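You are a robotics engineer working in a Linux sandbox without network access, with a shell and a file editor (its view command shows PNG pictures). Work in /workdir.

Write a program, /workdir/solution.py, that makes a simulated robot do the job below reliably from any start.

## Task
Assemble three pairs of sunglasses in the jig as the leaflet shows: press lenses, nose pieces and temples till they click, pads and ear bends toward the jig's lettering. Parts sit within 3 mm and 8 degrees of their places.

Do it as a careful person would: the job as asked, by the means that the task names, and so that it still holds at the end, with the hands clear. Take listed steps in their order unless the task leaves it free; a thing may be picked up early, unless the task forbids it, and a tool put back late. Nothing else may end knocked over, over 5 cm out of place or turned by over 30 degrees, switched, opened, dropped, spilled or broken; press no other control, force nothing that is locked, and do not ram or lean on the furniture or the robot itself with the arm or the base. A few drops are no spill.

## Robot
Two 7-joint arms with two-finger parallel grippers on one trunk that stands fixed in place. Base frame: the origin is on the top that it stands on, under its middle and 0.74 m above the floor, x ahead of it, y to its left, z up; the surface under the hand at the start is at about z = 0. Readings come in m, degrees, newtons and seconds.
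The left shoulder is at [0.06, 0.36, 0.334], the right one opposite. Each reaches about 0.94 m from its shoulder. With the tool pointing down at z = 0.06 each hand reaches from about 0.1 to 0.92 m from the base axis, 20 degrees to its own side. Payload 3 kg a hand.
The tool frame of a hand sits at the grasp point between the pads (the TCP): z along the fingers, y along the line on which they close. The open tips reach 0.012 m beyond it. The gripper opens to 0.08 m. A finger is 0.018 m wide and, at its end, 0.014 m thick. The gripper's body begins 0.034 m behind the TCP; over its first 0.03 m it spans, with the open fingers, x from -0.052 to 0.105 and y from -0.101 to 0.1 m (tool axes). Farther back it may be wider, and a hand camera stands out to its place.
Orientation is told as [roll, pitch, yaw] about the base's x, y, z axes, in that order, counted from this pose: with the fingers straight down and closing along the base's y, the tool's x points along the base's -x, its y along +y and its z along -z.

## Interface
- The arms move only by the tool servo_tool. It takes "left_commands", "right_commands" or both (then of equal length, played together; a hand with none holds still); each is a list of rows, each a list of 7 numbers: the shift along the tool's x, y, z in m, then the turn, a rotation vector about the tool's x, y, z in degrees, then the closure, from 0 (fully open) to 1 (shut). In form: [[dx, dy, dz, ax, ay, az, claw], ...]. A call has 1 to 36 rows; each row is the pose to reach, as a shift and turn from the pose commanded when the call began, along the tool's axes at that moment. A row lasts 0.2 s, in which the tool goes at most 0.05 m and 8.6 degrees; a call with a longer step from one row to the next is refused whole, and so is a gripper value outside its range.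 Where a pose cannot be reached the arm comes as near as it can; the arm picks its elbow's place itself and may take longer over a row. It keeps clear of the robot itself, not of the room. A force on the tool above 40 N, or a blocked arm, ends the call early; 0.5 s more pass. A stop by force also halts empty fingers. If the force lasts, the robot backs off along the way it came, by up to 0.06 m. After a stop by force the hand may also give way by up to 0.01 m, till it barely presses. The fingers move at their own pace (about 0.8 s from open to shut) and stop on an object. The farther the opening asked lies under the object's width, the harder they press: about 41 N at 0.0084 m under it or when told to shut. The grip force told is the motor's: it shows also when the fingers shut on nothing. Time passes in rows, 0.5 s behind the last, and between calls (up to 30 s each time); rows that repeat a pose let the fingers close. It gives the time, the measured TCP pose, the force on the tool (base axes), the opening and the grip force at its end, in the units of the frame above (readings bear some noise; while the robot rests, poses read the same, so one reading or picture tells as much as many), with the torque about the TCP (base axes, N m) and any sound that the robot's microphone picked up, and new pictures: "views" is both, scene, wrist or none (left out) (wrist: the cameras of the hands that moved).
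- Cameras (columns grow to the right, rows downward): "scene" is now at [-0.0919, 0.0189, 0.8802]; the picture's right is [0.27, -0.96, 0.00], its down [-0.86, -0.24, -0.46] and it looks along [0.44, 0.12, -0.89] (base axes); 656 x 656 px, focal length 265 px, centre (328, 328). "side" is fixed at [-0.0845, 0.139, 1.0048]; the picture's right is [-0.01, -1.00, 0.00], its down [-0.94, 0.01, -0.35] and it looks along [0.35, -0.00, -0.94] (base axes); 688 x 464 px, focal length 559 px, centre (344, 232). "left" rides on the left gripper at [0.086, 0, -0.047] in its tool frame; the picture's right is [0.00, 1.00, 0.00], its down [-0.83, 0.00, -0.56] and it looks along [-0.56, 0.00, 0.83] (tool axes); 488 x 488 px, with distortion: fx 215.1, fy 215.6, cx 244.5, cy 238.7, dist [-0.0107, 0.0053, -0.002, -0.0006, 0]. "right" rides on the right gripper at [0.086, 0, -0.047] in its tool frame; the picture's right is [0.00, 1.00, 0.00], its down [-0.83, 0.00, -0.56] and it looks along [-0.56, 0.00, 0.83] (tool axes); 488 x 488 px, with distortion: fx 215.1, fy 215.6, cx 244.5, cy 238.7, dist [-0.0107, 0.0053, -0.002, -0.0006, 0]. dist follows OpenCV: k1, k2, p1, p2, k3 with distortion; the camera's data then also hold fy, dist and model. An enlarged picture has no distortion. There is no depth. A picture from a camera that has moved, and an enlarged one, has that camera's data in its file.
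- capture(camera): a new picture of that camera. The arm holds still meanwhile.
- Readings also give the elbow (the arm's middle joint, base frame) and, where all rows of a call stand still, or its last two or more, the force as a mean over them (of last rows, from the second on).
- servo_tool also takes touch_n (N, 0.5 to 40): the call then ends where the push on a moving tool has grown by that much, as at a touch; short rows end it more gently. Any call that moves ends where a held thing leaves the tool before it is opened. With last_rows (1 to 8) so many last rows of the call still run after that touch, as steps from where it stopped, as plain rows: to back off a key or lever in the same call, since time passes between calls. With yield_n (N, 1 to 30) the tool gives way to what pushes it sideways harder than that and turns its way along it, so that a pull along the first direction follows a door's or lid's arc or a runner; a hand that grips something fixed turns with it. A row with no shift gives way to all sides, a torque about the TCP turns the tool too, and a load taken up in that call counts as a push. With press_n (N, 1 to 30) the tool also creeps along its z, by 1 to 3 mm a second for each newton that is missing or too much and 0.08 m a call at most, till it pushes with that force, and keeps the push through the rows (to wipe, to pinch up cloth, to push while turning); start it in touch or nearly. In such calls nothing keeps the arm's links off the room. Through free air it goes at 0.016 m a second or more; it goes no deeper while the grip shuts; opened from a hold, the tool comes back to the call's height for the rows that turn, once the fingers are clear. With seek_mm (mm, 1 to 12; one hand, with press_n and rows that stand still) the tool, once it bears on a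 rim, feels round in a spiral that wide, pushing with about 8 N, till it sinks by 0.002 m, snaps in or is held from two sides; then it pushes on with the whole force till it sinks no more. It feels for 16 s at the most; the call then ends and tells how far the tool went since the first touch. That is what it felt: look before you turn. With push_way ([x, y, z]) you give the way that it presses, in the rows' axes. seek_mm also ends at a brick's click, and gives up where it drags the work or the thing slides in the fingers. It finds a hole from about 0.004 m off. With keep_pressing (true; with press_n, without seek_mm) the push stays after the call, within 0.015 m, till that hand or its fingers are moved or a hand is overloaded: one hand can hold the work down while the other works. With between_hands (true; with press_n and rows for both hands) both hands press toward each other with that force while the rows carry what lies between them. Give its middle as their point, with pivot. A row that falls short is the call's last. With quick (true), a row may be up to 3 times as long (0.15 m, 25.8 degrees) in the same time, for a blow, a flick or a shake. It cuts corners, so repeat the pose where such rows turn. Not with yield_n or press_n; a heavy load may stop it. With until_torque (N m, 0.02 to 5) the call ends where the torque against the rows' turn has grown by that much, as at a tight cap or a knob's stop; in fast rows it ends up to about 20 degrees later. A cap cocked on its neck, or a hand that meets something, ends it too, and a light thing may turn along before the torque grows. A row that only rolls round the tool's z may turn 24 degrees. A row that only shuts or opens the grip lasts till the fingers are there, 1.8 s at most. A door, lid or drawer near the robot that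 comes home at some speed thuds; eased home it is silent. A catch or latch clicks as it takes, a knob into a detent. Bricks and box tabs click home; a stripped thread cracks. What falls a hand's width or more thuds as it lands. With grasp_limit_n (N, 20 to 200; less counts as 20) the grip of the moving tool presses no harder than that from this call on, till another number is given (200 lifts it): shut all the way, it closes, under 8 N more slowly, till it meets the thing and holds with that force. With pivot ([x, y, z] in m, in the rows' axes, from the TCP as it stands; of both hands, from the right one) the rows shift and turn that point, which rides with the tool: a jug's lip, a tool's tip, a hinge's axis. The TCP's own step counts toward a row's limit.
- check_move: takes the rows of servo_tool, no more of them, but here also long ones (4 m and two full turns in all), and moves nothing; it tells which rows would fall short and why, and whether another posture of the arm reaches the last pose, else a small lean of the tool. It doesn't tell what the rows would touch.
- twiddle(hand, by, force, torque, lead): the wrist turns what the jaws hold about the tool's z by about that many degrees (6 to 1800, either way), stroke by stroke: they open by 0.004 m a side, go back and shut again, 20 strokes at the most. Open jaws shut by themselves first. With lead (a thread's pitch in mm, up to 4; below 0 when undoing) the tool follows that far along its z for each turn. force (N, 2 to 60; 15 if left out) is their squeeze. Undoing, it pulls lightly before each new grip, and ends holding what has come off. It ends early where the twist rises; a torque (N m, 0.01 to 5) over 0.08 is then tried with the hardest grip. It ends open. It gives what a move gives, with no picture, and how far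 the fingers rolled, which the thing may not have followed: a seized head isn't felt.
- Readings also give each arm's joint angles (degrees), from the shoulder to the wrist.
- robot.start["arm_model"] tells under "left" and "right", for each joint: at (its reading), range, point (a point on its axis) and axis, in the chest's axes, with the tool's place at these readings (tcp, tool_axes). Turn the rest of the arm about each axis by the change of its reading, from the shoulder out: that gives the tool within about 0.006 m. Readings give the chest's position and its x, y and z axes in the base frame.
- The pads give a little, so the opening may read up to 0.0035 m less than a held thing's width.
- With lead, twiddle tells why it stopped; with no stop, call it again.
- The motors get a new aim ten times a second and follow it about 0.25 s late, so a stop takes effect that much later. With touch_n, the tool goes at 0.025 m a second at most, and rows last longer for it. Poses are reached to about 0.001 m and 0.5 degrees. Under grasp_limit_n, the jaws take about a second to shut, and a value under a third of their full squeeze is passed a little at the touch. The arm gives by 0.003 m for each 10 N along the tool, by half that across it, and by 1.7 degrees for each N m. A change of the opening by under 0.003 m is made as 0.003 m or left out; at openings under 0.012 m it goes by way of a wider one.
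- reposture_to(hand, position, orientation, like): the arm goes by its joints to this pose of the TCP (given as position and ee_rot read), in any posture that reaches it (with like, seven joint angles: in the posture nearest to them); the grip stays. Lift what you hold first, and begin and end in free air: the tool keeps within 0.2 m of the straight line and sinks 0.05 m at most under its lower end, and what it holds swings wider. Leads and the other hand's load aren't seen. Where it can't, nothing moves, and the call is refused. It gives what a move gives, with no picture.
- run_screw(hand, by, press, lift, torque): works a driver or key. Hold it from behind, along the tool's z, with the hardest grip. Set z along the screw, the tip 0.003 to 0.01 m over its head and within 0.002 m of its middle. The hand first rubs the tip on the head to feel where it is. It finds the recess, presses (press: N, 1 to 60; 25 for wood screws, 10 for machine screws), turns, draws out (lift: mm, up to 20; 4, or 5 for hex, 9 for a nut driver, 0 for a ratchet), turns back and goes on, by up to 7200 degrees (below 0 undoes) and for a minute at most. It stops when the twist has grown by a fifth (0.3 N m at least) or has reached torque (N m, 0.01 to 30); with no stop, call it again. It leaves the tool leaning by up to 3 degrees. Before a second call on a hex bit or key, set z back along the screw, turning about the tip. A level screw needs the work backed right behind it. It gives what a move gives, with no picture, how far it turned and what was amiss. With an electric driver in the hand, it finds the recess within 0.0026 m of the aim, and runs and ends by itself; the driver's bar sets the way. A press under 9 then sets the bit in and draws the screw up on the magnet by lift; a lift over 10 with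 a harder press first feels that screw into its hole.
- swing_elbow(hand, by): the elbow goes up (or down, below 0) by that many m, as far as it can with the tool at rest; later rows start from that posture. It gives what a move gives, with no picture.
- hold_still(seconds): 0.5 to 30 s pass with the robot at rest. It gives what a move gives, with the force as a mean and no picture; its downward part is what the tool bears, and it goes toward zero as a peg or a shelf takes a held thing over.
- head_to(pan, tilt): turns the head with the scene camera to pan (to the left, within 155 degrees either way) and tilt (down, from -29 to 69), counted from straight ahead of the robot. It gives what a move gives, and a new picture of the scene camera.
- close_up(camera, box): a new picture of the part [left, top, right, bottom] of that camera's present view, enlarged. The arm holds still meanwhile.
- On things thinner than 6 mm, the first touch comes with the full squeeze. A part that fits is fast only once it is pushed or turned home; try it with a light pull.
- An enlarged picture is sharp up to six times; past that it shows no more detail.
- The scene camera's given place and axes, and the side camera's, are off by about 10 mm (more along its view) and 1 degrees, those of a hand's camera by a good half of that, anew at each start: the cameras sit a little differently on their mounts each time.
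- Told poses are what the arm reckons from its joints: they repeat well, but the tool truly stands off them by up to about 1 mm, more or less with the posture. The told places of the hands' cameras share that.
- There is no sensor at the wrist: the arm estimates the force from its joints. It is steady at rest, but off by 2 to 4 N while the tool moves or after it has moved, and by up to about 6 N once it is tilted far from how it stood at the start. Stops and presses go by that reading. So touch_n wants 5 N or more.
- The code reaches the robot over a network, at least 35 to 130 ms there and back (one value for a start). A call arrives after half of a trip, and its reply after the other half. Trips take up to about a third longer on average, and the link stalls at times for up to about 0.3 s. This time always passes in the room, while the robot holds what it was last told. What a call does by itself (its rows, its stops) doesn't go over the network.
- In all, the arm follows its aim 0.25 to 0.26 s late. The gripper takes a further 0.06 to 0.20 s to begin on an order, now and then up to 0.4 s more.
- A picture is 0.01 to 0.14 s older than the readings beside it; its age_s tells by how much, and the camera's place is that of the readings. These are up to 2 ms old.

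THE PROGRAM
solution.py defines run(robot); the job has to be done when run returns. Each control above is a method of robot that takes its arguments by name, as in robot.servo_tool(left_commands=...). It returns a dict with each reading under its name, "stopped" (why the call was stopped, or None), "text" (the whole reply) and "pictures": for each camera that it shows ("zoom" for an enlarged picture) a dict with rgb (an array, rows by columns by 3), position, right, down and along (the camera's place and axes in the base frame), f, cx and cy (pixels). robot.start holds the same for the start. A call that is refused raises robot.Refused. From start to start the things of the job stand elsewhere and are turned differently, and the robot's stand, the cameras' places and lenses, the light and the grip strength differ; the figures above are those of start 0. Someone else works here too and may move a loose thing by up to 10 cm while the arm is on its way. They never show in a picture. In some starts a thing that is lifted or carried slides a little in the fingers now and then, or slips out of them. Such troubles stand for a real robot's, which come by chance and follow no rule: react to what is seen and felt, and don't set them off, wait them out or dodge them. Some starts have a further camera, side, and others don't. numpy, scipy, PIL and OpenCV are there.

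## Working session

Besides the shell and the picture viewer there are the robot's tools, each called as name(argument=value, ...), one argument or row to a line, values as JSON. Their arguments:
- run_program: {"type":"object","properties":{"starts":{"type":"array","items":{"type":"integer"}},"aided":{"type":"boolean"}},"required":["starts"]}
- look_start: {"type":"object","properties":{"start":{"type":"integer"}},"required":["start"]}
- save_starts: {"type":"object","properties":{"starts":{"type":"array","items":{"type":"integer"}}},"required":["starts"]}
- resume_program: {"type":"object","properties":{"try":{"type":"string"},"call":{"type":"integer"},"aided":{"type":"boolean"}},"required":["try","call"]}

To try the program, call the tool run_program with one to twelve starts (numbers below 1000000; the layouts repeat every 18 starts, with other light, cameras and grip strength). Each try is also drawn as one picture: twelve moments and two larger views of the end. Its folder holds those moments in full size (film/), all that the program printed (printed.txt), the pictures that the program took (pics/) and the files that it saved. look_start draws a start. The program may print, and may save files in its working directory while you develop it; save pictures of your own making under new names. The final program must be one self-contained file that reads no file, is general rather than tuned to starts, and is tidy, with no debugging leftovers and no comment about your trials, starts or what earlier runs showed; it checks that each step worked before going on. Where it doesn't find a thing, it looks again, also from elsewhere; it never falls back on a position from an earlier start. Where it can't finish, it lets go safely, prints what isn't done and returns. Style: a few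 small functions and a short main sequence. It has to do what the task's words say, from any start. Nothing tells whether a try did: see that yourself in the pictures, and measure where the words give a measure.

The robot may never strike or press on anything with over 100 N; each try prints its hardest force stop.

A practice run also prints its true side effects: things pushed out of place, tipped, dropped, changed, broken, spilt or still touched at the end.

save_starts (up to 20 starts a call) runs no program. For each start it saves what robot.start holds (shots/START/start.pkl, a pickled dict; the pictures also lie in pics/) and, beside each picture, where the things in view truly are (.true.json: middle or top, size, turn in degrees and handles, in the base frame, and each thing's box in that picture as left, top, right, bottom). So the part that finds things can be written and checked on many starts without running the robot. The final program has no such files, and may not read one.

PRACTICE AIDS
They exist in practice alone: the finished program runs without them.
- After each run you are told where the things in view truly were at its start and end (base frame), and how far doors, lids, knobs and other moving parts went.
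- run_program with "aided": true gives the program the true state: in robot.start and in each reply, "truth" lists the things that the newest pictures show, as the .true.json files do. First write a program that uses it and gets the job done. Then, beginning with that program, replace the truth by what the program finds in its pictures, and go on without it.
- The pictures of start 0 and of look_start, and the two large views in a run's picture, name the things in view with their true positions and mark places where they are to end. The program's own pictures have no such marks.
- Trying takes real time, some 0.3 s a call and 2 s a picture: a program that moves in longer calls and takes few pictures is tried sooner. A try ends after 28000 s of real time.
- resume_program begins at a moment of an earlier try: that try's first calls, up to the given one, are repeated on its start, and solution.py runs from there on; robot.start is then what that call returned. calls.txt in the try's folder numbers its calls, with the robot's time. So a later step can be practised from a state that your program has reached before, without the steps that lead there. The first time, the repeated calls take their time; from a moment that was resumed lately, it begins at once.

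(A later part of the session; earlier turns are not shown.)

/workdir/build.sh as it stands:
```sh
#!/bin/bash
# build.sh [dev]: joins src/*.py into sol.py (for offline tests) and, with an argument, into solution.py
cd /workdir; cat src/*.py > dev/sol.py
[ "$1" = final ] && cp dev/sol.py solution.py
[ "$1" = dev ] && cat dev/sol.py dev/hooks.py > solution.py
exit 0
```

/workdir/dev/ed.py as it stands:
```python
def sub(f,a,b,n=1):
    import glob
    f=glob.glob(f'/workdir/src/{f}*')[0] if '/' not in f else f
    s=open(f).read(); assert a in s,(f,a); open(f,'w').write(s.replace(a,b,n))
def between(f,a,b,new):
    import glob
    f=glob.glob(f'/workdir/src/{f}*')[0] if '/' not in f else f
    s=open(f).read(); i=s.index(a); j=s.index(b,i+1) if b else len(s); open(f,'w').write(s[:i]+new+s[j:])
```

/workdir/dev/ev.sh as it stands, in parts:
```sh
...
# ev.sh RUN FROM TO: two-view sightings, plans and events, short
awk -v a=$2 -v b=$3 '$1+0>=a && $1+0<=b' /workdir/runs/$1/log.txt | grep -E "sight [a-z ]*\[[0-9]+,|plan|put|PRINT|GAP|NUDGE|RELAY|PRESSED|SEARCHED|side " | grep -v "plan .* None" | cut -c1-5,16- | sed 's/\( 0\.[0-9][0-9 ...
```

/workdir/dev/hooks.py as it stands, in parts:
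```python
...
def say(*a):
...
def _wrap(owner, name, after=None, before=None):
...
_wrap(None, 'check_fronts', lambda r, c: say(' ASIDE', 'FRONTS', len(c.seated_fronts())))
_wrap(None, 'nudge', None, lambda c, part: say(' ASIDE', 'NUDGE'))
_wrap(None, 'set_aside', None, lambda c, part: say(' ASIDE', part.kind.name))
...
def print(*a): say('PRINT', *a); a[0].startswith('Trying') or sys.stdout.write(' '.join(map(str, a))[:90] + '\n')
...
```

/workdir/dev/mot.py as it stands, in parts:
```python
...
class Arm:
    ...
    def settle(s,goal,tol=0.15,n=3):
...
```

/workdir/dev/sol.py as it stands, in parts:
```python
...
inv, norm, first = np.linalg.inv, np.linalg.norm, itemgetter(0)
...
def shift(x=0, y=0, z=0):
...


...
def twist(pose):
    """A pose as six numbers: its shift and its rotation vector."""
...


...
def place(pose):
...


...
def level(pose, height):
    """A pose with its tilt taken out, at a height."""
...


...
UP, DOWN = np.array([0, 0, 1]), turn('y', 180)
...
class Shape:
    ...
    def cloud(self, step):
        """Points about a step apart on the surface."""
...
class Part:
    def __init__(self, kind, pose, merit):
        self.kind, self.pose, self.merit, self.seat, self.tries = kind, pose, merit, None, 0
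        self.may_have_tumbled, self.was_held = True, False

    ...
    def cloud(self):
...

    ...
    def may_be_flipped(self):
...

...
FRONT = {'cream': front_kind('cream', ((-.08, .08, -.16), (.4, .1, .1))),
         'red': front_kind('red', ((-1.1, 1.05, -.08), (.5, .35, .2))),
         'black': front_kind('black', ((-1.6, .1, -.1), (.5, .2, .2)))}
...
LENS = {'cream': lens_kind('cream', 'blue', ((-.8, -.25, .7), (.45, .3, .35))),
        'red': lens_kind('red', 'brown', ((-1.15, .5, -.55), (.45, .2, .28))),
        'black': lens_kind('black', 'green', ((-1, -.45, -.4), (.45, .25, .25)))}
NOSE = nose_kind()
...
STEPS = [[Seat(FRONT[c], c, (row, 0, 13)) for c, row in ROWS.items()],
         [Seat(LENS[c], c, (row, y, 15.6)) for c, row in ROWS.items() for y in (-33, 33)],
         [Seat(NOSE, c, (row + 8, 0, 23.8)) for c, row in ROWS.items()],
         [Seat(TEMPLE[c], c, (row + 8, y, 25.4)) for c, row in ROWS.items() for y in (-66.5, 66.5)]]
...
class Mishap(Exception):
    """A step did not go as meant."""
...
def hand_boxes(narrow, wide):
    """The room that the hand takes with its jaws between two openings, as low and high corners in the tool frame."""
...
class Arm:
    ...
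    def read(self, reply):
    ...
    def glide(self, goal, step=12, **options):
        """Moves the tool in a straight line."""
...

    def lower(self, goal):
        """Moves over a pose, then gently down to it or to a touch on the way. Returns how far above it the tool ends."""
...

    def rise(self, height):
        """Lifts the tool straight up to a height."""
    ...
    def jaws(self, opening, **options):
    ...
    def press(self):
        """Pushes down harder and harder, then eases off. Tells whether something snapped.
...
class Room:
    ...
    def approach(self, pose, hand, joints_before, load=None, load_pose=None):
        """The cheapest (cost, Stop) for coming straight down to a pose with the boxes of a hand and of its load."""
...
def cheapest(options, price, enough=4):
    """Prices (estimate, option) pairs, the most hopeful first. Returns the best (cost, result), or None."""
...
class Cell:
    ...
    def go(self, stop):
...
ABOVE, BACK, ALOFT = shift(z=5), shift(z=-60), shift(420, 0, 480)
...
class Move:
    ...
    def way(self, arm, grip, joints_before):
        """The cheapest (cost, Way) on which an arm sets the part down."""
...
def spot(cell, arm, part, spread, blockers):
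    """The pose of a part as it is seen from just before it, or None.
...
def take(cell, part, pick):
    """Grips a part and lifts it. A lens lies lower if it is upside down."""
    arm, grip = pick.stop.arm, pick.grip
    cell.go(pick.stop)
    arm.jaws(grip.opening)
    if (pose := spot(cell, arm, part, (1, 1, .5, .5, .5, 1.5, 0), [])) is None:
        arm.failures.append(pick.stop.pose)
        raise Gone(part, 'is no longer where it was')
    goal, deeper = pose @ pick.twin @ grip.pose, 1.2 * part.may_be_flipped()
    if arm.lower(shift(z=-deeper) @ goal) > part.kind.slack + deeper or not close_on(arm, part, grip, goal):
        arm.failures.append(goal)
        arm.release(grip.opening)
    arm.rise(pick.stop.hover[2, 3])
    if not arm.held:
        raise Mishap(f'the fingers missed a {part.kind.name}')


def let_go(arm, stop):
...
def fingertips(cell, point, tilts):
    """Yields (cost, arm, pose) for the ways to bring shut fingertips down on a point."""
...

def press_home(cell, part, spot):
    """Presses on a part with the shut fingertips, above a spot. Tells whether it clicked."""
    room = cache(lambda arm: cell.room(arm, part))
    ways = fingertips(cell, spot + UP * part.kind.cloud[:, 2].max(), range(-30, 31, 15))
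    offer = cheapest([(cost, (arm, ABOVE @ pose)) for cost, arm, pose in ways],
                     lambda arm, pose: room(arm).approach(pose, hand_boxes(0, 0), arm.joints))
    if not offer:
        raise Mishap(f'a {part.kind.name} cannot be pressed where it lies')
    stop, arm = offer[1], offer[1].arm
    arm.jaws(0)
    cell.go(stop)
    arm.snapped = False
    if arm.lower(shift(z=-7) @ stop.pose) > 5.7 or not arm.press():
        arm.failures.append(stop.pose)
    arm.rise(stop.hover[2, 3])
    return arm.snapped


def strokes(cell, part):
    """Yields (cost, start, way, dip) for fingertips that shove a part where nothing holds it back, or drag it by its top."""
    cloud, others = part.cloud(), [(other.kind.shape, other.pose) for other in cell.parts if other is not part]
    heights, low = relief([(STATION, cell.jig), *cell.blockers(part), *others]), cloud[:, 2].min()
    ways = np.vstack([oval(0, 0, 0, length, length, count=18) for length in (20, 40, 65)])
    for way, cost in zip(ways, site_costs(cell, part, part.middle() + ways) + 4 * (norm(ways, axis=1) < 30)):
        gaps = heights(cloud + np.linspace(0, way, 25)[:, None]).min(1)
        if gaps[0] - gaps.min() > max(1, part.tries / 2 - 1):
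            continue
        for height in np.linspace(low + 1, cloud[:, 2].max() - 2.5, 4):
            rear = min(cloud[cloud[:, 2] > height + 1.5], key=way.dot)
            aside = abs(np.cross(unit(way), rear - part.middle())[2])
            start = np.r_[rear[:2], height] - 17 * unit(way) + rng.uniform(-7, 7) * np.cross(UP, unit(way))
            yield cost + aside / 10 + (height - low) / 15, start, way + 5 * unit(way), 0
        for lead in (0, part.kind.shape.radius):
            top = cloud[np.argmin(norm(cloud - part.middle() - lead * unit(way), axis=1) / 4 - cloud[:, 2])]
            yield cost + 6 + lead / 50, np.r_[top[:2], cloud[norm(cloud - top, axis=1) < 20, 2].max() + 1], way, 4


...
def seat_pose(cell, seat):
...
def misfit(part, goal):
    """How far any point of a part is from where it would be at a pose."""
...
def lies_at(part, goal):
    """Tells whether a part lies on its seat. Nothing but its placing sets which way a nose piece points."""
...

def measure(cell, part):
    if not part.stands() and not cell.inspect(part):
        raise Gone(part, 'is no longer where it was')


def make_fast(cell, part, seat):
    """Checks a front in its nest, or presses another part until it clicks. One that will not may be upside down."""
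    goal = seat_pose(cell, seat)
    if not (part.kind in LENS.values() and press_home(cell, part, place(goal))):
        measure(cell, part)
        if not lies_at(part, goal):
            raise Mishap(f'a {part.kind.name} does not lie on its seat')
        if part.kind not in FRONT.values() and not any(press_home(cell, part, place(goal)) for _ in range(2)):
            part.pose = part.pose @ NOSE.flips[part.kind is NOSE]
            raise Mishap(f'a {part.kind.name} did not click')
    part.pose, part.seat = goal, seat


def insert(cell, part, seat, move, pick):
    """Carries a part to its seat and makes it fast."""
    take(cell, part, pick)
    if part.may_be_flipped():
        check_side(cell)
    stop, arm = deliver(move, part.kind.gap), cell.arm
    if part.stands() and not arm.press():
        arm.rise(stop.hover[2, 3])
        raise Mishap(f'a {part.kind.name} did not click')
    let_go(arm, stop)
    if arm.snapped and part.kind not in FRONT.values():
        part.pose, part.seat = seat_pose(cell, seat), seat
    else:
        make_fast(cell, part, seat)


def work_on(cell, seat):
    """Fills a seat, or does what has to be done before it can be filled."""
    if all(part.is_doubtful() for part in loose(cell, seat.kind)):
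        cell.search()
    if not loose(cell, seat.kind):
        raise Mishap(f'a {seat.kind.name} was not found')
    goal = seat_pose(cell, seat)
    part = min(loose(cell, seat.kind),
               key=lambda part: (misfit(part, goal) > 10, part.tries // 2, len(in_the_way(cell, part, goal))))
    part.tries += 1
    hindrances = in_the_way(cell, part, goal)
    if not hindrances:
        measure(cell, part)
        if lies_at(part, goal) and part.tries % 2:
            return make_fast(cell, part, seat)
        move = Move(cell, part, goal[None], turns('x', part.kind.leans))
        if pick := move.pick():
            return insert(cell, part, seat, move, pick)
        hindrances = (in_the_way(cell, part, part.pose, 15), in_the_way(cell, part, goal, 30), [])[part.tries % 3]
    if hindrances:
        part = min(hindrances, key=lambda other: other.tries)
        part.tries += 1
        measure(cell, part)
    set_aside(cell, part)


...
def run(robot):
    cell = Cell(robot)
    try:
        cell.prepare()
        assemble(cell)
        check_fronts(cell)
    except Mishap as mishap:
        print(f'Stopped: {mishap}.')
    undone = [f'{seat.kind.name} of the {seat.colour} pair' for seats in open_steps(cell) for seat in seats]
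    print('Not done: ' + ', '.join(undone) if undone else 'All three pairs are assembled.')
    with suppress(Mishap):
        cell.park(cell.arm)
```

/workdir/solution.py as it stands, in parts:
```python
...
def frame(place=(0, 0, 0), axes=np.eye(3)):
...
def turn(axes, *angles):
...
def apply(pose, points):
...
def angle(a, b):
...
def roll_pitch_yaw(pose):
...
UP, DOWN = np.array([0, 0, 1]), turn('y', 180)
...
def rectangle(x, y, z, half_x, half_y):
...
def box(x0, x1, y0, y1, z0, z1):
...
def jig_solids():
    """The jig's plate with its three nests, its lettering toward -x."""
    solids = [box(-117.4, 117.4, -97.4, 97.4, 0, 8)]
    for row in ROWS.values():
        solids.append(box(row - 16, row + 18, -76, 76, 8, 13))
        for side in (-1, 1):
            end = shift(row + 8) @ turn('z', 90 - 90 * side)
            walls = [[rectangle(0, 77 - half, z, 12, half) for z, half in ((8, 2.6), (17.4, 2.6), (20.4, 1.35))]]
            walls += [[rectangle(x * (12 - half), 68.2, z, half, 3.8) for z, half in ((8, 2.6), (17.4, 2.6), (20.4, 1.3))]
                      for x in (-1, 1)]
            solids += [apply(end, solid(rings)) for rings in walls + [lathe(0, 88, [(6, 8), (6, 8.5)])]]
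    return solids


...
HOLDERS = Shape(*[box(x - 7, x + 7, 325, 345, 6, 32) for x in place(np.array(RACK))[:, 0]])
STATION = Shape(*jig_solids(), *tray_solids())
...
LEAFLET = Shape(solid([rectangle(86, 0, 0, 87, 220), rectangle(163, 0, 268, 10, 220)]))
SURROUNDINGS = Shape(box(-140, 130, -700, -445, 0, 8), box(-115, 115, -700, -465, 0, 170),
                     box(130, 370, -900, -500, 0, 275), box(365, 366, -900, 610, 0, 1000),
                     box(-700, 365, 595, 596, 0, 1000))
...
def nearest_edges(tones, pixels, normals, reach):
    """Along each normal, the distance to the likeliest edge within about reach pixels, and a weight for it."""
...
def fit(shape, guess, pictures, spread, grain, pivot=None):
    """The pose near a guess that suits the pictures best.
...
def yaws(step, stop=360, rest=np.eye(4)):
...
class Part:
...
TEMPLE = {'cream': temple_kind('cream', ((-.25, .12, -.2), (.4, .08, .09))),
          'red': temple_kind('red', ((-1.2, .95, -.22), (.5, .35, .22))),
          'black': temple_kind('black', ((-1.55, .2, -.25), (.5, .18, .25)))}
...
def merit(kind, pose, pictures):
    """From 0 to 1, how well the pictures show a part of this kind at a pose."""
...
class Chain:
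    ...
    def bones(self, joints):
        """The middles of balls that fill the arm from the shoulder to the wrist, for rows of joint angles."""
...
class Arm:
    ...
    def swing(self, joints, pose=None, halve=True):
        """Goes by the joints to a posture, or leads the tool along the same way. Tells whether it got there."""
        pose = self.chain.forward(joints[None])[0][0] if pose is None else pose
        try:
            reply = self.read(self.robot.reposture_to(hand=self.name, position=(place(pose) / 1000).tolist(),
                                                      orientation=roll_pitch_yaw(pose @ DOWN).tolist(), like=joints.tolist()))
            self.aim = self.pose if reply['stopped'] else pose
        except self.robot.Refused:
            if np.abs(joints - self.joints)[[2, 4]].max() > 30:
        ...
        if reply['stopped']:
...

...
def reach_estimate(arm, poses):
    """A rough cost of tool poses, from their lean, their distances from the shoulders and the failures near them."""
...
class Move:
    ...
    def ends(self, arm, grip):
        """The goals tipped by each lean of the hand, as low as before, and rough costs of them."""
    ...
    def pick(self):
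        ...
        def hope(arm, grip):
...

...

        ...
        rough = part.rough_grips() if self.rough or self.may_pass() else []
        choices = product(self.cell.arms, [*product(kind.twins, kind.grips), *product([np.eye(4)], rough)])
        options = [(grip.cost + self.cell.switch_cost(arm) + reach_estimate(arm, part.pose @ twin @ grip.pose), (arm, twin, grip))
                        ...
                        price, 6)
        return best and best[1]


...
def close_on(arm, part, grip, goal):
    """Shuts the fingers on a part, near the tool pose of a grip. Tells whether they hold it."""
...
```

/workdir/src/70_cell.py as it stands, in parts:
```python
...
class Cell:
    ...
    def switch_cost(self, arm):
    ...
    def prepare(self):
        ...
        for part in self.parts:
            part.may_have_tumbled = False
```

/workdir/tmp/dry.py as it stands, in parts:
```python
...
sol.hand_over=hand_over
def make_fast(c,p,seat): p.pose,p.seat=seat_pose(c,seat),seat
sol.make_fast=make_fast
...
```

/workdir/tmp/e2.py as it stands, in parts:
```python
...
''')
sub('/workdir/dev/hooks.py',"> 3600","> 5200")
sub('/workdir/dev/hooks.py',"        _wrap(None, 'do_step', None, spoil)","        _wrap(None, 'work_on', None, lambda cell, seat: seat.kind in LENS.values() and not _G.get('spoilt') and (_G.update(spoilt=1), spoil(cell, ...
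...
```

```bash
cd /workdir && python - <<'E'
import sys; sys.path.insert(0,'dev')
from ed import *
between('80','def press_home(','def strokes(','''def touch(cell, part, spot):
    """Brings the shut fingertips down on a part at a spot. Returns their stop, and how much higher they met the part."""
    room = cache(lambda arm: cell.room(arm, part))
    ways = fingertips(cell, spot + UP * part.kind.cloud[:, 2].max(), range(-30, 31, 15))
    offer = cheapest([(cost, (arm, ABOVE @ pose)) for cost, arm, pose in ways],
                     lambda arm, pose: room(arm).approach(pose, hand_boxes(0, 0), arm.joints))
    if not offer:
        raise Mishap(f'a {part.kind.name} cannot be pressed where it lies')
    stop = offer[1]
    stop.arm.jaws(0)
    cell.go(stop)
    stop.arm.snapped = False
    return stop, stop.arm.lower(shift(z=-7) @ stop.pose) - 2


def press_home(cell, part, goal):
    """Presses on a part that lies at its goal. Tells whether it clicked."""
    stop, gap = touch(cell, part, place(goal))
    if gap > 3.7 or not stop.arm.press():
        stop.arm.failures.append(stop.pose)
    stop.arm.rise(stop.hover[2, 3])
    return stop.arm.snapped


def coax(cell, part, goal):
    """Leads a lens that lies askew on its rim to its goal, under a light push."""
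    pose = min(part.pose @ part.kind.twins, key=lambda pose: norm(twist(inv(goal) @ pose)))
    stop, _ = touch(cell, part, place(pose) - 2 * UP)
    stop.arm.glide(shift(z=-2) @ stop.arm.aim, 1)
    stop.arm.glide(level(goal, 0) @ inv(level(pose, 0)) @ stop.arm.aim, .7)
    stop.arm.rise(stop.hover[2, 3])


''')
sub('80','press_home(cell, part, place(goal))','press_home(cell, part, goal)',2)
sub('80','''        if lies_at(part, goal) and part.tries % 2:
            return make_fast(cell, part, seat)
''','''        askew = part.kind in LENS.values() and 1.5 < misfit(part, goal) < 12 and part.tries % 3
        if askew:
            coax(cell, part, goal)
        if askew or lies_at(part, goal) and part.tries % 2:
            return make_fast(cell, part, seat)
''')
E
./build.sh dev; grep -n "WORK" runs/039_start100/log.txt | sed -n 5,9p; grep -c REFUSED <(awk '$1+0<=343' runs/039_start100/log.txt); grep -E "^34[0-4] " runs/039_start100/calls.txt; grep -E "^33[6-9] " runs/039_start100/calls.txt
```

```text
435: 305   624  181 WORK blue lens cream (-72, -33, 15.6)
487: 343   706  202 WORK blue lens cream (-72, -33, 15.6)
500: 348   741  249 WORK blue lens cream (-72, -33, 15.6)
513: 353   776  290 WORK blue lens cream (-72, 33, 15.6)
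584: 397   843  299 WORK blue lens cream (-72, 33, 15.6)
0
340 688.9 s close_up
341 690.5 s reposture_to
342 690.5 s close_up
343 706.4 s servo_tool
344 708.1 s reposture_to
336 684.6 s servo_tool
337 685.2 s servo_tool
338 687.2 s servo_tool
339 688.9 s reposture_to
```

```bash
cd /workdir && python - <<'E'
import sys; sys.path.insert(0,'dev')
from ed import *
sub('80','''        askew = part.kind in LENS.values() and 1.5 < misfit(part, goal) < 12 and part.tries % 3
        if askew:
            coax(cell, part, goal)
        if askew or lies_at(part, goal) and part.tries % 2:
            return make_fast(cell, part, seat)
''','''        if part.tries % 3 and part.tries > 3 * part.may_be_flipped() and lies_askew(part, goal):
            coax(cell, part, goal)
            return make_fast(cell, part, seat)
        if part.tries % 2 and lies_at(part, goal):
            return make_fast(cell, part, seat)
''')
sub('80','''def measure(cell, part):''','''def lies_askew(part, goal):
    return part.kind in LENS.values() and 1.5 < misfit(part, goal) < 12


def measure(cell, part):''')
sub('/workdir/dev/hooks.py',"_wrap(None, 'nudge',","_wrap(None, 'coax', None, lambda *a: say(' ASIDE', 'COAX'))\n_wrap(None, 'nudge',")
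E
cat >> dev/hooks.py <<'E'
if os.path.exists('/workdir/tmp/steps.txt'): STEPS[:] = STEPS[:int(open('/workdir/tmp/steps.txt').read())]
E
echo 2 > tmp/steps.txt; echo "039_start100 343" > tmp/resume.txt; ./build.sh dev
```

```text
(no output)
```

resume_program(
  try="039_start100",
  call=343,
  aided=true,
)

```text
start 100: the program ran to its end; ended at 5200 s after 2171 calls; force stops 58, the hardest at 56 N; side effects: sun blue lens is still touched; picture: runs/042_start100/film.png
truly, at the start (base frame, m): black sunglass front middle [0.127, 0.637, 0.006], turned -107.0 degrees; red sunglass front middle [0.256, 0.236, 0.023], turned -39.0 degrees; cream sunglass front middle [0.251, 0.438, 0.024], turned -100.0 degrees; square green lens middle [0.247, 0.119, 0.024], turned -91.0 degrees; black click-in temple middle [0.335, 0.623, 0.078], turned 180.0 degrees; square green lens middle [0.243, 0.038, 0.024], turned -90.0 degrees; black click-in temple middle [0.295, 0.623, 0.078], turned 180.0 degrees; nose piece middle [0.326, -0.107, 0.005], turned 104.0 degrees; round brown lens middle [0.387, 0.11, 0.024], turned -90.0 degrees; red click-in temple middle [0.255, 0.623, 0.078], turned 180.0 degrees; round brown lens middle [0.387, 0.044, 0.024], turned -92.0 degrees; red click-in temple middle [0.215, 0.623, 0.078], turned 180.0 degrees; nose piece middle [0.393, 0.245, 0.018], turned -150.0 degrees; oval blue lens middle [0.315, 0.11, 0.024], turned -90.0 degrees; cream click-in temple middle [0.415, 0.623, 0.078], turned 180.0 degrees; oval blue lens middle [0.315, 0.038, 0.024], turned -90.0 degrees
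truly, at the end (base frame, m): black sunglass front middle [0.387, 0.27, 0.019], turned -90.0 degrees; red sunglass front middle [0.315, 0.27, 0.019], turned -90.0 degrees; cream sunglass front middle [0.243, 0.27, 0.019], turned -90.0 degrees; square green lens middle [0.387, 0.303, 0.016], turned -89.0 degrees; black click-in temple middle [0.335, 0.623, 0.078], turned 180.0 degrees; square green lens middle [0.387, 0.237, 0.016], turned -90.0 degrees; black click-in temple middle [0.295, 0.623, 0.078], turned 180.0 degrees; nose piece middle [0.326, -0.107, 0.005], turned 104.0 degrees; round brown lens middle [0.315, 0.303, 0.016], turned -97.0 degrees; red click-in temple middle [0.255, 0.623, 0.078], turned 180.0 degrees; round brown lens middle [0.315, 0.237, 0.016], turned -173.0 degrees; red click-in temple middle [0.215, 0.623, 0.078], turned 180.0 degrees; nose piece middle [0.149, 0.09, 0.005], turned 0.0 degrees; oval blue lens middle [0.243, 0.303, 0.016], turned -91.0 degrees; cream click-in temple middle [0.415, 0.623, 0.078], turned 180.0 degrees; oval blue lens middle [0.243, 0.237, 0.016], turned -88.0 degrees
^^^^^^^^^^^^^^^
  File "solution.py", line 1918, in call
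    if _G['t'] > 5200: raise RuntimeError('dev time cap')
                       ^^^^^^^^^^^^^^^^^^^^^^^^^^^^^^^^^^
RuntimeError: dev time cap
```

```bash
cd /workdir; rm -f tmp/resume.txt tmp/steps.txt; grep -E "PRINT|ASIDE|PRESSED|DONE|YAW" runs/042_start100/log.txt | cut -c1-5,16-110 | sed 's/PRINT Trying again://' | head -40; awk '$1+0>=343 && $1+0<=372' runs/042_start100/log.txt | grep -v " pic " | cut -c1-5,16-175
```

```text
 347   ASIDE COAX
 370   PRESSED blue lens False
 374   YAW blue lens True [  -0.6    0.7   -0.7   -1.3    2.2 -179.3] 1.6 [-88.0]
 389   PRESSED blue lens False
 404   PRESSED blue lens False
 404   a blue lens did not click.
 409   YAW blue lens True [-0.4 -0.1 -0.7  0.1 -0.2  1.3] 1.2 [-88.0]
 426   PRESSED blue lens False
 431   YAW blue lens True [-0.7  0.3 -0.7 -0.6 -0.4  1.3] 1.6 [-88.0]
 446   PRESSED blue lens False
 461   PRESSED blue lens False
 461   a blue lens did not click.
 466   ASIDE blue lens
 466   ASIDE NUDGE
 466   a blue lens cannot be moved from where it lies.
 514   PRESSED blue lens True
 514  DONE blue lens [-72.   33.   15.6][0. 0. 0.]
 553   PRESSED brown lens True
 553  DONE brown lens [  0.  -33.   15.6][0. 0. 0.]
 594   PRESSED brown lens True
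 594  DONE brown lens [ 0.  33.  15.6][0. 0. 0.]
 633   PRESSED green lens True
 633  DONE green lens [ 72.  -33.   15.6][0. 0. 0.]
 672   PRESSED green lens True
 672  DONE green lens [72.  33.  15.6][0. 0. 0.]
 784   YAW blue lens True [ 0.   0.4 -0.7  0.2 -0.   1.8] 1.2 [-88.0]
 802   PRESSED blue lens False
 807   YAW blue lens True [ 0.7  0.1 -0.7 -1.   1.   2.2] 1.7 [-88.0]
 816   PRESSED blue lens False
 826   PRESSED blue lens False
 826   a blue lens did not click.
 831   ASIDE blue lens
 831   ASIDE NUDGE
 831   a blue lens cannot be moved from where it lies.
 849   ASIDE FRONTS 3
 856   YAW blue lens True [ 0.1  0.5 -0.7  0.  -0.7  1.5] 1.1 [-88.0]
 874   PRESSED blue lens False
 878   YAW blue lens True [ 0.6 -0.2 -0.7 -0.2  0.7  1.5] 1.4 [-88.0]
 893   PRESSED blue lens False
 908   PRESSED blue lens False
 343  WORK blue lens cream (-72, -33, 15.6)
 344     . repos r  [276.  238.3 154.8] [0 0 0] F [-2 -1  3] w0.0 q[ 70  28   1 108  -1  45  70]  
 346     . repos r  [347.8 238.1 112. ] [ 0 34  0] F [-2 -2  2] w0.0 q[56 47  2 81 28 74 44]  
 347    sight blue lens [89, 90, 89, 90] 0.80 0.80 0.80 0.80 0.80 0.80 0.80 0.80 0.80 0.80 0.80 0.80 0.80 0.80 0.80 0.80 0.80 0.80 0.80 0.79 0.79 0.79 0.79 0.79 0.79
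 347   ASIDE COAX
 348     . repos r  [243.2 238.1  72.1] [ 0  0 30] F [ 0 -2  1] w0.0 q[ 62  36  11 110 -12  36  50]  
 349     . servo r  [243.3 238.1  72.1] [ 0  0 30] F [ 0 -1  2] w0.0   
 350     . servo r {'touch_n': 8} [243.3 238.6  43.1] [ 0  0 30] F [0 0 3] w0.0   
 351     . servo r {'touch_n': 6} [243.4 238.8  31.7] [ 0  0 30] F [0 0 2] w0.0   STOP l changed by as much as was asked; the commanded pose now lies on the row's li
 352     . servo r  [243.5 238.8  31.7] [ 0  0 30] F [-1 -1  6] w0.0   
 353     . servo r  [244.1 237.7  30.3] [ 0  0 38] F [-2  0  5] w0.0  heard: snap 
 354     . servo r  [243.8 237.9  70.5] [ 0  0 37] F [-1 -1  1] w0.0   
 355     . repos r  [243.8 237.7  75.2] [ 0  0 37] F [-1 -1  0] w0.0 q[ 62  35  11 110 -11  36  43]  
 356     . servo r  [243.7 237.7  75.1] [ 0  0 37] F [-1 -1  0] w0.0   
 357     . servo r {'touch_n': 8} [243.8 237.6  46.1] [ 0  0 37] F [-2  0  3] w0.0   
 358     . servo r {'touch_n': 6} [244.  237.6  30.4] [ 0  0 37] F [-1 -1  3] w0.0   STOP l changed by as much as was asked; the commanded pose now lies on the row's
 359     . servo r {'press_n': 6} [244.  237.9  30.3] [ 0  0 37] F [-2 -1  6] w0.0   
 360     . servo r {'press_n': 10} [244.  237.8  30.3] [ 0  0 38] F [-2  0  9] w0.0   
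 361     . servo r {'press_n': 14} [244.  237.9  30.3] [ 0  0 38] F [-2 -3 16] w0.0   
 362     . servo r {'press_n': 18} [244.1 237.9  30.2] [ 0  0 38] F [-3 -4 18] w0.0   
 363     . servo r {'press_n': 22} [244.1 237.9  30.2] [ 0  0 38] F [-3 -6 22] w0.0   
 364     . servo r {'press_n': 26} [244.1 237.9  30.2] [ 0  0 38] F [-2 -6 26] w0.0   
 365     . servo r {'press_n': 30} [244.1 237.9  30.2] [ 0  0 38] F [-4 -6 30] w0.0   
 366     . servo r  [244.1 237.9  30.2] [ 0  0 38] F [-4 -7 32] w0.0   
 367     . servo r  [244.1 237.9  30.2] [ 0  0 38] F [-4 -8 34] w0.0   
 368     . servo r  [245.6 237.3  31.2] [ 0  0 37] F [ 0 -3  8] w0.4   STOP ol passed its limit at 41 N (the readings are from after the stop); the commanded pose is
 369     . servo r  [244.1 237.4  30.7] [ 0 -1 38] F [-2  1  2] w0.0   
 370     . servo r  [244.  238.3  75.7] [ 0 -1 38] F [-1 -1  2] w0.0   
 370   PRESSED blue lens False
 371     . repos r  [266.5 261.8 155.2] [ 0  0 45] F [-2 -2  0] w0.0 q[ 72  30   0 103   0  47  26]  
```

```bash
cd /workdir && python - <<'E'
import sys; sys.path.insert(0,'dev')
from ed import *
between('80','def press_home(','def strokes(','''def press_home(cell, part, goal):
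    """Presses on a part that lies at its goal. Tells whether it clicked."""
    stop, gap = touch(cell, part, place(goal))
    part.presses += gap < 3.7
    if gap > 3.7 or not stop.arm.press():
        stop.arm.failures.append(stop.pose)
    stop.arm.rise(stop.hover[2, 3])
    return stop.arm.snapped


def coax(cell, part, goal):
    """Leads a lens that lies askew on its rim to its goal, under a light push. Tells whether it clicked on the way."""
    pose = min(part.pose @ part.kind.twins, key=lambda pose: norm(twist(inv(goal) @ pose)))
    stop, _ = touch(cell, part, place(pose) - 2 * UP)
    stop.arm.glide(shift(z=-2) @ stop.arm.aim, 1)
    stop.arm.glide(level(goal, 0) @ inv(level(pose, 0)) @ stop.arm.aim, .7)
    stop.arm.rise(stop.hover[2, 3])
    return stop.arm.snapped


''')
between('80','def make_fast(','def insert(','''def make_fast(cell, part, seat, clicked=False):
    """Checks a front in its nest, or presses another part until it clicks.

    A nose piece that will not may be upside down. A lens that gives no further may have clicked unheard."""
    goal, is_lens = seat_pose(cell, seat), part.kind in LENS.values()
    if not (clicked or is_lens and press_home(cell, part, goal)):
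        measure(cell, part)
        if not lies_at(part, goal):
            raise Mishap(f'a {part.kind.name} does not lie on its seat')
        if is_lens and part.presses > 6:
            print(f'Not sure: a {part.kind.name} lies on its seat and gives no further, but no click was heard.')
        elif part.kind not in FRONT.values() and not any(press_home(cell, part, goal) for _ in range(2)):
            part.pose = part.pose @ NOSE.flips[part.kind is NOSE]
            raise Mishap(f'a {part.kind.name} did not click')
    part.pose, part.seat = goal, seat


''')
sub('80','''            coax(cell, part, goal)
            return make_fast(cell, part, seat)
''','''            return make_fast(cell, part, seat, coax(cell, part, goal))
''')
sub('80',"'All three pairs are assembled.'","'All parts are on their seats.'")
sub('40',"self.may_have_tumbled, self.was_held = True, False","self.may_have_tumbled, self.was_held, self.presses = True, False, 0")
sub('80','''    if not arm.held:
        raise Mishap(f'the fingers missed a {part.kind.name}')
''','''    if not arm.held:
        raise Mishap(f'the fingers missed a {part.kind.name}')
    part.presses = 0
''')
sub('/workdir/dev/hooks.py','> 5200','> 3800')
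E
./build.sh dev; cp -r src tmp/src_043; python tmp/dry.py 10 2>&1 | tail -4
ls tmp/resume.txt tmp/steps.txt; cat tmp/modes.txt | tr '\n' ' '
```

```text
10 024_start28 32s | cream_front R4.0 | black_front R0.2 aside:nose piece->[150  89] | nose_piece Rr3.4 aside:nose piece->[150 -31] 
37 dropT 40 tossL 42 dropN 36 dropN 38 dropL 39 tossN ls: cannot access 'tmp/resume.txt': No such file or directory
ls: cannot access 'tmp/steps.txt': No such file or directory
```

```bash
cd /workdir && ./build.sh final && awk 'length>120{print FILENAME":"FNR": "length}' src/*.py | wc -l; awk 'length>120{print FILENAME":"FNR": "$0}' src/*.py; python -m pyflakes solution.py 2>&1 | head; grep -n -i -E "open\(|pickle|truth|import os|start [0-9]|trial|debug" solution.py
```

```text
21
src/20_shapes.py:140:             walls += [[rectangle(x * (12 - half), 68.2, z, half, 3.8) for z, half in ((8, 2.6), (17.4, 2.6), (20.4, 1.3))]
src/30_vision.py:134:                 table = np.vstack([table, np.column_stack([*slopes, *nearest_edges(tone, pixels[0], normals[0], reach)])])
src/30_vision.py:203:     share = np.clip([3 * hue.real - .6, 2 - np.abs(np.angle(hue)) / .45, 3 + 4 * (tint[0][0] - found[..., 0])], 0, 1).prod(0)
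src/50_arm.py:126:         self.pose, self.joints = frame(position) @ turn('xyz', *angles) @ DOWN, np.array(reply[f'{self.name}_joint angles'])
src/50_arm.py:162:         """Moves over a pose, then gently down to it or to a touch on the way. Returns how far above it the tool ends."""
src/50_arm.py:205:                                                       orientation=roll_pitch_yaw(pose @ DOWN).tolist(), like=joints.tolist()))
src/50_arm.py:228:         shot = self.robot.close_up(camera=self.name, box=[int(v) for v in (*corner, *corner + side)])['pictures']['zoom']
src/60_plan.py:17:             near = near[(near[:, axis] > corners[..., axis].min() - cap) & (near[:, axis] < corners[..., axis].max() + cap)]
src/60_plan.py:45:         return np.min([bones[:, :, 2] - 25, beside - 102, self.tall.query(bones, distance_upper_bound=80)[0]], (0, 2)) - 58
src/70_cell.py:30:         """Points just outside the lower edges of the seated fronts, which tip at a touch where they overhang their nests."""
src/70_cell.py:100:         cloud = np.vstack([STATION.cloud(3), HOLDERS.cloud(3), SURROUNDINGS.cloud(15), apply(self.leaflet, LEAFLET.cloud(6))])
src/70_cell.py:157:             part = max((Part(kind, pose, merit(kind, pose, pictures)) for kind in TEMPLE.values()), key=lambda part: part.merit)
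src/80_job.py:80:         options = [(grip.cost + self.cell.switch_cost(arm) + reach_estimate(arm, part.pose @ twin @ grip.pose), (arm, twin, grip))
src/80_job.py:82:         best = cheapest([(cost + hope(arm, grip), (arm, twin, grip)) for cost, (arm, twin, grip) in options if cost < np.inf],
src/80_job.py:153:     """Finds how the held part lies in the fingers. With pictures from the side, a long slide down is also looked for."""
src/80_job.py:158:     poses = [fit(kind.shape, pose, pictures, spread, kind.grain / 1.5, inv(pose) @ arm.pose) for pose, spread in guesses]
src/80_job.py:232:         if taker.glide(pose @ second.pose, 3, touch_n=8)['stopped'] or not close_on(taker, part, second, pose @ second.pose):
src/80_job.py:296:     """A move to a free place on the table, as upright as can be and leaning no more than lets the part fall into place."""
src/80_job.py:299:     spots = cell.jig @ [shift(x, y) @ yaw for x, y, yaw in product(range(-245, 240, 40), range(-380, 500, 40), yaws(45))]
src/80_job.py:332:     """Brings the shut fingertips down on a part at a spot. Returns their stop, and how much higher they met the part."""
src/80_job.py:367:     """Yields (cost, start, way, dip) for fingertips that shove a part where nothing holds it back, or drag it by its top."""
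python3.13: No module named pyflakes
```

```bash
cd /workdir && python - <<'E'
import sys; sys.path.insert(0,'dev')
from ed import *
sub('20',"""            walls += [[rectangle(x * (12 - half), 68.2, z, half, 3.8) for z, half in ((8, 2.6), (17.4, 2.6), (20.4, 1.3))]
                      for x in (-1, 1)]
""","""            walls += [[rectangle(x * (12 - half), 68.2, z, half, 3.8) for z, half in profile] for x in (-1, 1)]
""")
sub('20',"for z, half in ((8, 2.6), (17.4, 2.6), (20.4, 1.35))]]","for z, half in profile]]")
sub('20',"    solids = [box(-117.4, 117.4, -97.4, 97.4, 0, 8)]\n","    solids, profile = [box(-117.4, 117.4, -97.4, 97.4, 0, 8)], ((8, 2.6), (17.4, 2.6), (20.4, 1.33))\n")
sub('30',"""                table = np.vstack([table, np.column_stack([*slopes, *nearest_edges(tone, pixels[0], normals[0], reach)])])
""","""                edges = nearest_edges(tone, pixels[0], normals[0], reach)
                table = np.vstack([table, np.column_stack([*slopes, *edges])])
""")
sub('30',"""    share = np.clip([3 * hue.real - .6, 2 - np.abs(np.angle(hue)) / .45, 3 + 4 * (tint[0][0] - found[..., 0])], 0, 1).prod(0)
""","""    darkness = tint[0][0] - found[..., 0]
    share = np.clip([3 * hue.real - .6, 2 - np.abs(np.angle(hue)) / .45, 3 + 4 * darkness], 0, 1).prod(0)
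""")
sub('50',"""        self.pose, self.joints = frame(position) @ turn('xyz', *angles) @ DOWN, np.array(reply[f'{self.name}_joint angles'])
""","""        self.pose = frame(position) @ turn('xyz', *angles) @ DOWN
        self.joints = np.array(reply[f'{self.name}_joint angles'])
""")
sub('50','Moves over a pose, then gently down to it or to a touch on the way. Returns how far above it the tool ends.','Moves over a pose, then gently down to it or to a touch. Returns how far above it the tool ends.')
sub('50',"""        try:
            reply = self.read(self.robot.reposture_to(hand=self.name, position=(place(pose) / 1000).tolist(),
                                                      orientation=roll_pitch_yaw(pose @ DOWN).tolist(), like=joints.tolist()))
""","""        goal = dict(position=(place(pose) / 1000).tolist(), orientation=roll_pitch_yaw(pose @ DOWN).tolist())
        try:
            reply = self.read(self.robot.reposture_to(hand=self.name, like=joints.tolist(), **goal))
""")
sub('50',"""        shot = self.robot.close_up(camera=self.name, box=[int(v) for v in (*corner, *corner + side)])['pictures']['zoom']
""","""        window = [int(v) for v in (*corner, *corner + side)]
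        shot = self.robot.close_up(camera=self.name, box=window)['pictures']['zoom']
""")
sub('60',"""            near = near[(near[:, axis] > corners[..., axis].min() - cap) & (near[:, axis] < corners[..., axis].max() + cap)]
""","""            span = corners[..., axis]
            near = near[(near[:, axis] > span.min() - cap) & (near[:, axis] < span.max() + cap)]
""")
sub('60',"""        return np.min([bones[:, :, 2] - 25, beside - 102, self.tall.query(bones, distance_upper_bound=80)[0]], (0, 2)) - 58
""","""        nearest, _ = self.tall.query(bones, distance_upper_bound=80)
        return np.min([bones[:, :, 2] - 25, beside - 102, nearest], (0, 2)) - 58
""")
sub('70','Points just outside the lower edges of the seated fronts, which tip at a touch where they overhang their nests.','Points just outside the lower edges of the seated fronts, which overhang their nests and tip at a touch.')
sub('70',"""        cloud = np.vstack([STATION.cloud(3), HOLDERS.cloud(3), SURROUNDINGS.cloud(15), apply(self.leaflet, LEAFLET.cloud(6))])
""","""        leaflet = apply(self.leaflet, LEAFLET.cloud(6))
        cloud = np.vstack([STATION.cloud(3), HOLDERS.cloud(3), SURROUNDINGS.cloud(15), leaflet])
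""")
sub('70',"""            part = max((Part(kind, pose, merit(kind, pose, pictures)) for kind in TEMPLE.values()), key=lambda part: part.merit)
""","""            choices = [Part(kind, pose, merit(kind, pose, pictures)) for kind in TEMPLE.values()]
            part = max(choices, key=lambda choice: choice.merit)
""")
between('80',"        choices = product(self.cell.arms, [*product(kind.twins","        return best and best[1]","""        choices, options = [*product(kind.twins, kind.grips), *product([np.eye(4)], rough)], []
        for arm, (twin, grip) in product(self.cell.arms, choices):
            cost = grip.cost + self.cell.switch_cost(arm) + reach_estimate(arm, part.pose @ twin @ grip.pose)
            if cost < np.inf:
                options.append((cost + hope(arm, grip), (arm, twin, grip)))
        best = cheapest(options, price, 6)
""")
sub('80','Finds how the held part lies in the fingers. With pictures from the side, a long slide down is also looked for.','Finds how the held part lies in the fingers. With pictures from the side, it also looks for a long slide.')
sub('80',"""    poses = [fit(kind.shape, pose, pictures, spread, kind.grain / 1.5, inv(pose) @ arm.pose) for pose, spread in guesses]
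""","""    poses = [fit(kind.shape, pose, pictures, spread, kind.grain / 1.5, inv(pose) @ arm.pose)
             for pose, spread in guesses]
""")
sub('80',"""        if taker.glide(pose @ second.pose, 3, touch_n=8)['stopped'] or not close_on(taker, part, second, pose @ second.pose):
""","""        goal = pose @ second.pose
        if taker.glide(goal, 3, touch_n=8)['stopped'] or not close_on(taker, part, second, goal):
""")
sub('80','A move to a free place on the table, as upright as can be and leaning no more than lets the part fall into place.','A move to a free place on the table, as upright as can be, with no more lean than lets the part settle.')
sub('80',"""    spots = cell.jig @ [shift(x, y) @ yaw for x, y, yaw in product(range(-245, 240, 40), range(-380, 500, 40), yaws(45))]
""","""    grid = product(range(-245, 240, 40), range(-380, 500, 40), yaws(45))
    spots = cell.jig @ [shift(x, y) @ yaw for x, y, yaw in grid]
""")
sub('80','Brings the shut fingertips down on a part at a spot. Returns their stop, and how much higher they met the part.','Brings the shut fingertips down on a part at a spot. Returns their stop, and how much too high they touch.')
sub('80','Yields (cost, start, way, dip) for fingertips that shove a part where nothing holds it back, or drag it by its top.','Yields (cost, start, way, dip) for fingertips that shove a part where it is free to go, or drag its top.')
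sub('70',"            part.may_have_tumbled = False\n\n\n\n","            part.may_have_tumbled = False\n\n\n") if open('src/70_cell.py').read().endswith("False\n\n\n\n") else None
E
./build.sh final; awk 'length>120' solution.py | wc -l; python - <<'E'
import re,ast,builtins
s=open('/workdir/solution.py').read()
print('triple blank',[s[:m.start()].count('\n') for m in re.finditer(r'\n\n\n\n',s)], 'single before banner',[s[:m.start()].count('\n') for m in re.finditer(r'[^\n]\n\n# ---',s)])
t=ast.parse(s); used={n.id for n in ast.walk(t) if isinstance(n,ast.Name) and isinstance(n.ctx,ast.Load)}|{n.attr for n in ast.walk(t) if isinstance(n,ast.Attribute)}
defs=[n.name for n in ast.walk(t) if isinstance(n,(ast.FunctionDef,ast.ClassDef))]+[a.asname or a.name for n in ast.walk(t) if isinstance(n,(ast.Import,ast.ImportFrom)) for a in n.names]+[n.id for n in ast.walk(t) if isinstance(n,ast.Name) and isinstance(n.ctx,ast.Store)]
print('unused',sorted({d for d in defs if d not in used and not d.startswith('_')}))
E
cat tmp/dry.py | head -30; python tmp/dry.py 0 5 10 2>&1 | tail -4; wc -l solution.py
```

```text
0
triple blank [] single before banner [250, 684]
unused ['run']
import sys; sys.path.insert(0,'/workdir/dev'); sys.path.insert(0,'/workdir/tmp')
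from tools import *
from why import first_state
R={}
for d in sorted(glob.glob('runs/02[45]_*')+glob.glob('runs/030_*')):
    if glob.glob(d+'/s/*.pkl'): R[int(d.split('start')[1])%18]=d.split('/')[1]
out=[]
def go(c,stop):
    if c.arm and stop.arm is not c.arm: c.arm.joints,c.arm.pose,c.arm.aim=c.arm.parked,c.arm.parking,c.arm.parking
    c.arm=stop.arm
    if not find_route(c.room(stop.arm),stop.joints): out.append('NOROUTE'); stop.arm.failures.append(stop.pose); raise Mishap('no way')
    a=stop.arm; a.joints,a.pose,a.aim=stop.joints,stop.hover,stop.hover
    if a.held: a.held.pose=a.pose@inv(a.grip.pose)
Cell.go=go; Cell.park=lambda c,a:None; Cell.search=lambda *a:None
def jaws(a,w,**k): a.width=w
Arm.jaws=jaws; Arm.rise=lambda *a:None
def lower(a,g): a.pose=a.aim=g; return 0
Arm.lower=lower
def glide(a,g,*b,**k): a.pose=a.aim=g; out.append('NUDGE')
Arm.glide=glide; Arm.press=lambda a:True
sol.measure=lambda *a:None
def take(c,p,k):
    c.go(k.stop); a=c.arm; a.held,a.grip,a.width=p,k.grip,k.grip.width; p.pose=a.pose@inv(k.grip.pose)
    out.append('%s%s%.1f'%(a.name[0].upper(),'r' if k.grip.rough else '',k.grip.cost))
sol.take=take
def set_on(c,way,gap):
    c.go(way.stop); c.arm.held.pose=way.goal; c.arm.snapped=True
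    if gap==8: 
        p=c.arm.held; out.append('aside:%s->%s'%(p.kind.name,p.middle().round().astype(int)[:2]))
        p.pose=min(p.kind.rests,key=lambda r:angle(r[2,:3],p.pose[2,:3])) if False else p.pose
0 030_start36 18s | nose_piece Lr3.6 aside:nose piece->[200 -40] 
5 030_start41 24s | green_lens Lr9.3 aside:green lens->[150  59] | nose_piece Rr4.0 aside:nose piece->[150  60] 
10 024_start28 32s | cream_front R4.0 | black_front R0.2 aside:nose piece->[150  89] | nose_piece Rr3.4 aside:nose piece->[150 -31] 
1915 solution.py
```

```bash
cd /workdir && for f in src/20_shapes.py src/40_parts.py; do echo >> $f; done; ./build.sh final; python - <<'E'
import re
s=open('/workdir/solution.py').read()
print([s[:m.start()].count('\n') for m in re.finditer(r'\n\n\n\n',s)],[s[:m.start()].count('\n') for m in re.finditer(r'[^\n]\n\n# ---',s)])
E
sed -n 246,256p solution.py | cut -c1-80; sed -n 682,690p solution.py | cut -c1-80; python -c "import runpy; runpy.run_path('solution.py'); print('loads')"; rm -rf tmp/src_043; cp -r src tmp/src_043
```

```text
[] []
STATION = Shape(*jig_solids(), *tray_solids())
SHEET = Shape(solid([rectangle(0, 0, 0, 1, 215), rectangle(152, 0, 264, 1, 215)]
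LEAFLET = Shape(solid([rectangle(86, 0, 0, 87, 220), rectangle(163, 0, 268, 10, 
SURROUNDINGS = Shape(box(-140, 130, -700, -445, 0, 8), box(-115, 115, -700, -465
                     box(130, 370, -900, -500, 0, 275), box(365, 366, -900, 610,
                     box(-700, 365, 595, 596, 0, 1000))


# ---------------------------------------------------------------- vision

TRAITS = np.array([[1 / 3, 1, 0], [1 / 3, -1, -1], [1 / 3, 0, 1]], np.float32)
            way_up = guesses[0][:3, 2] + .6 * UP if guesses else UP
            pose = max(pose @ kind.flips, key=lambda flipped: flipped[:3, 2] @ w
            lies_flat = np.abs(pose[2, :3]).max() > .998
            found.append(Part(kind, pose, merit(kind, pose, pictures) * (1 if li
    return sorted(found, key=lambda part: -part.merit)


# ---------------------------------------------------------------- the arms

loads
```

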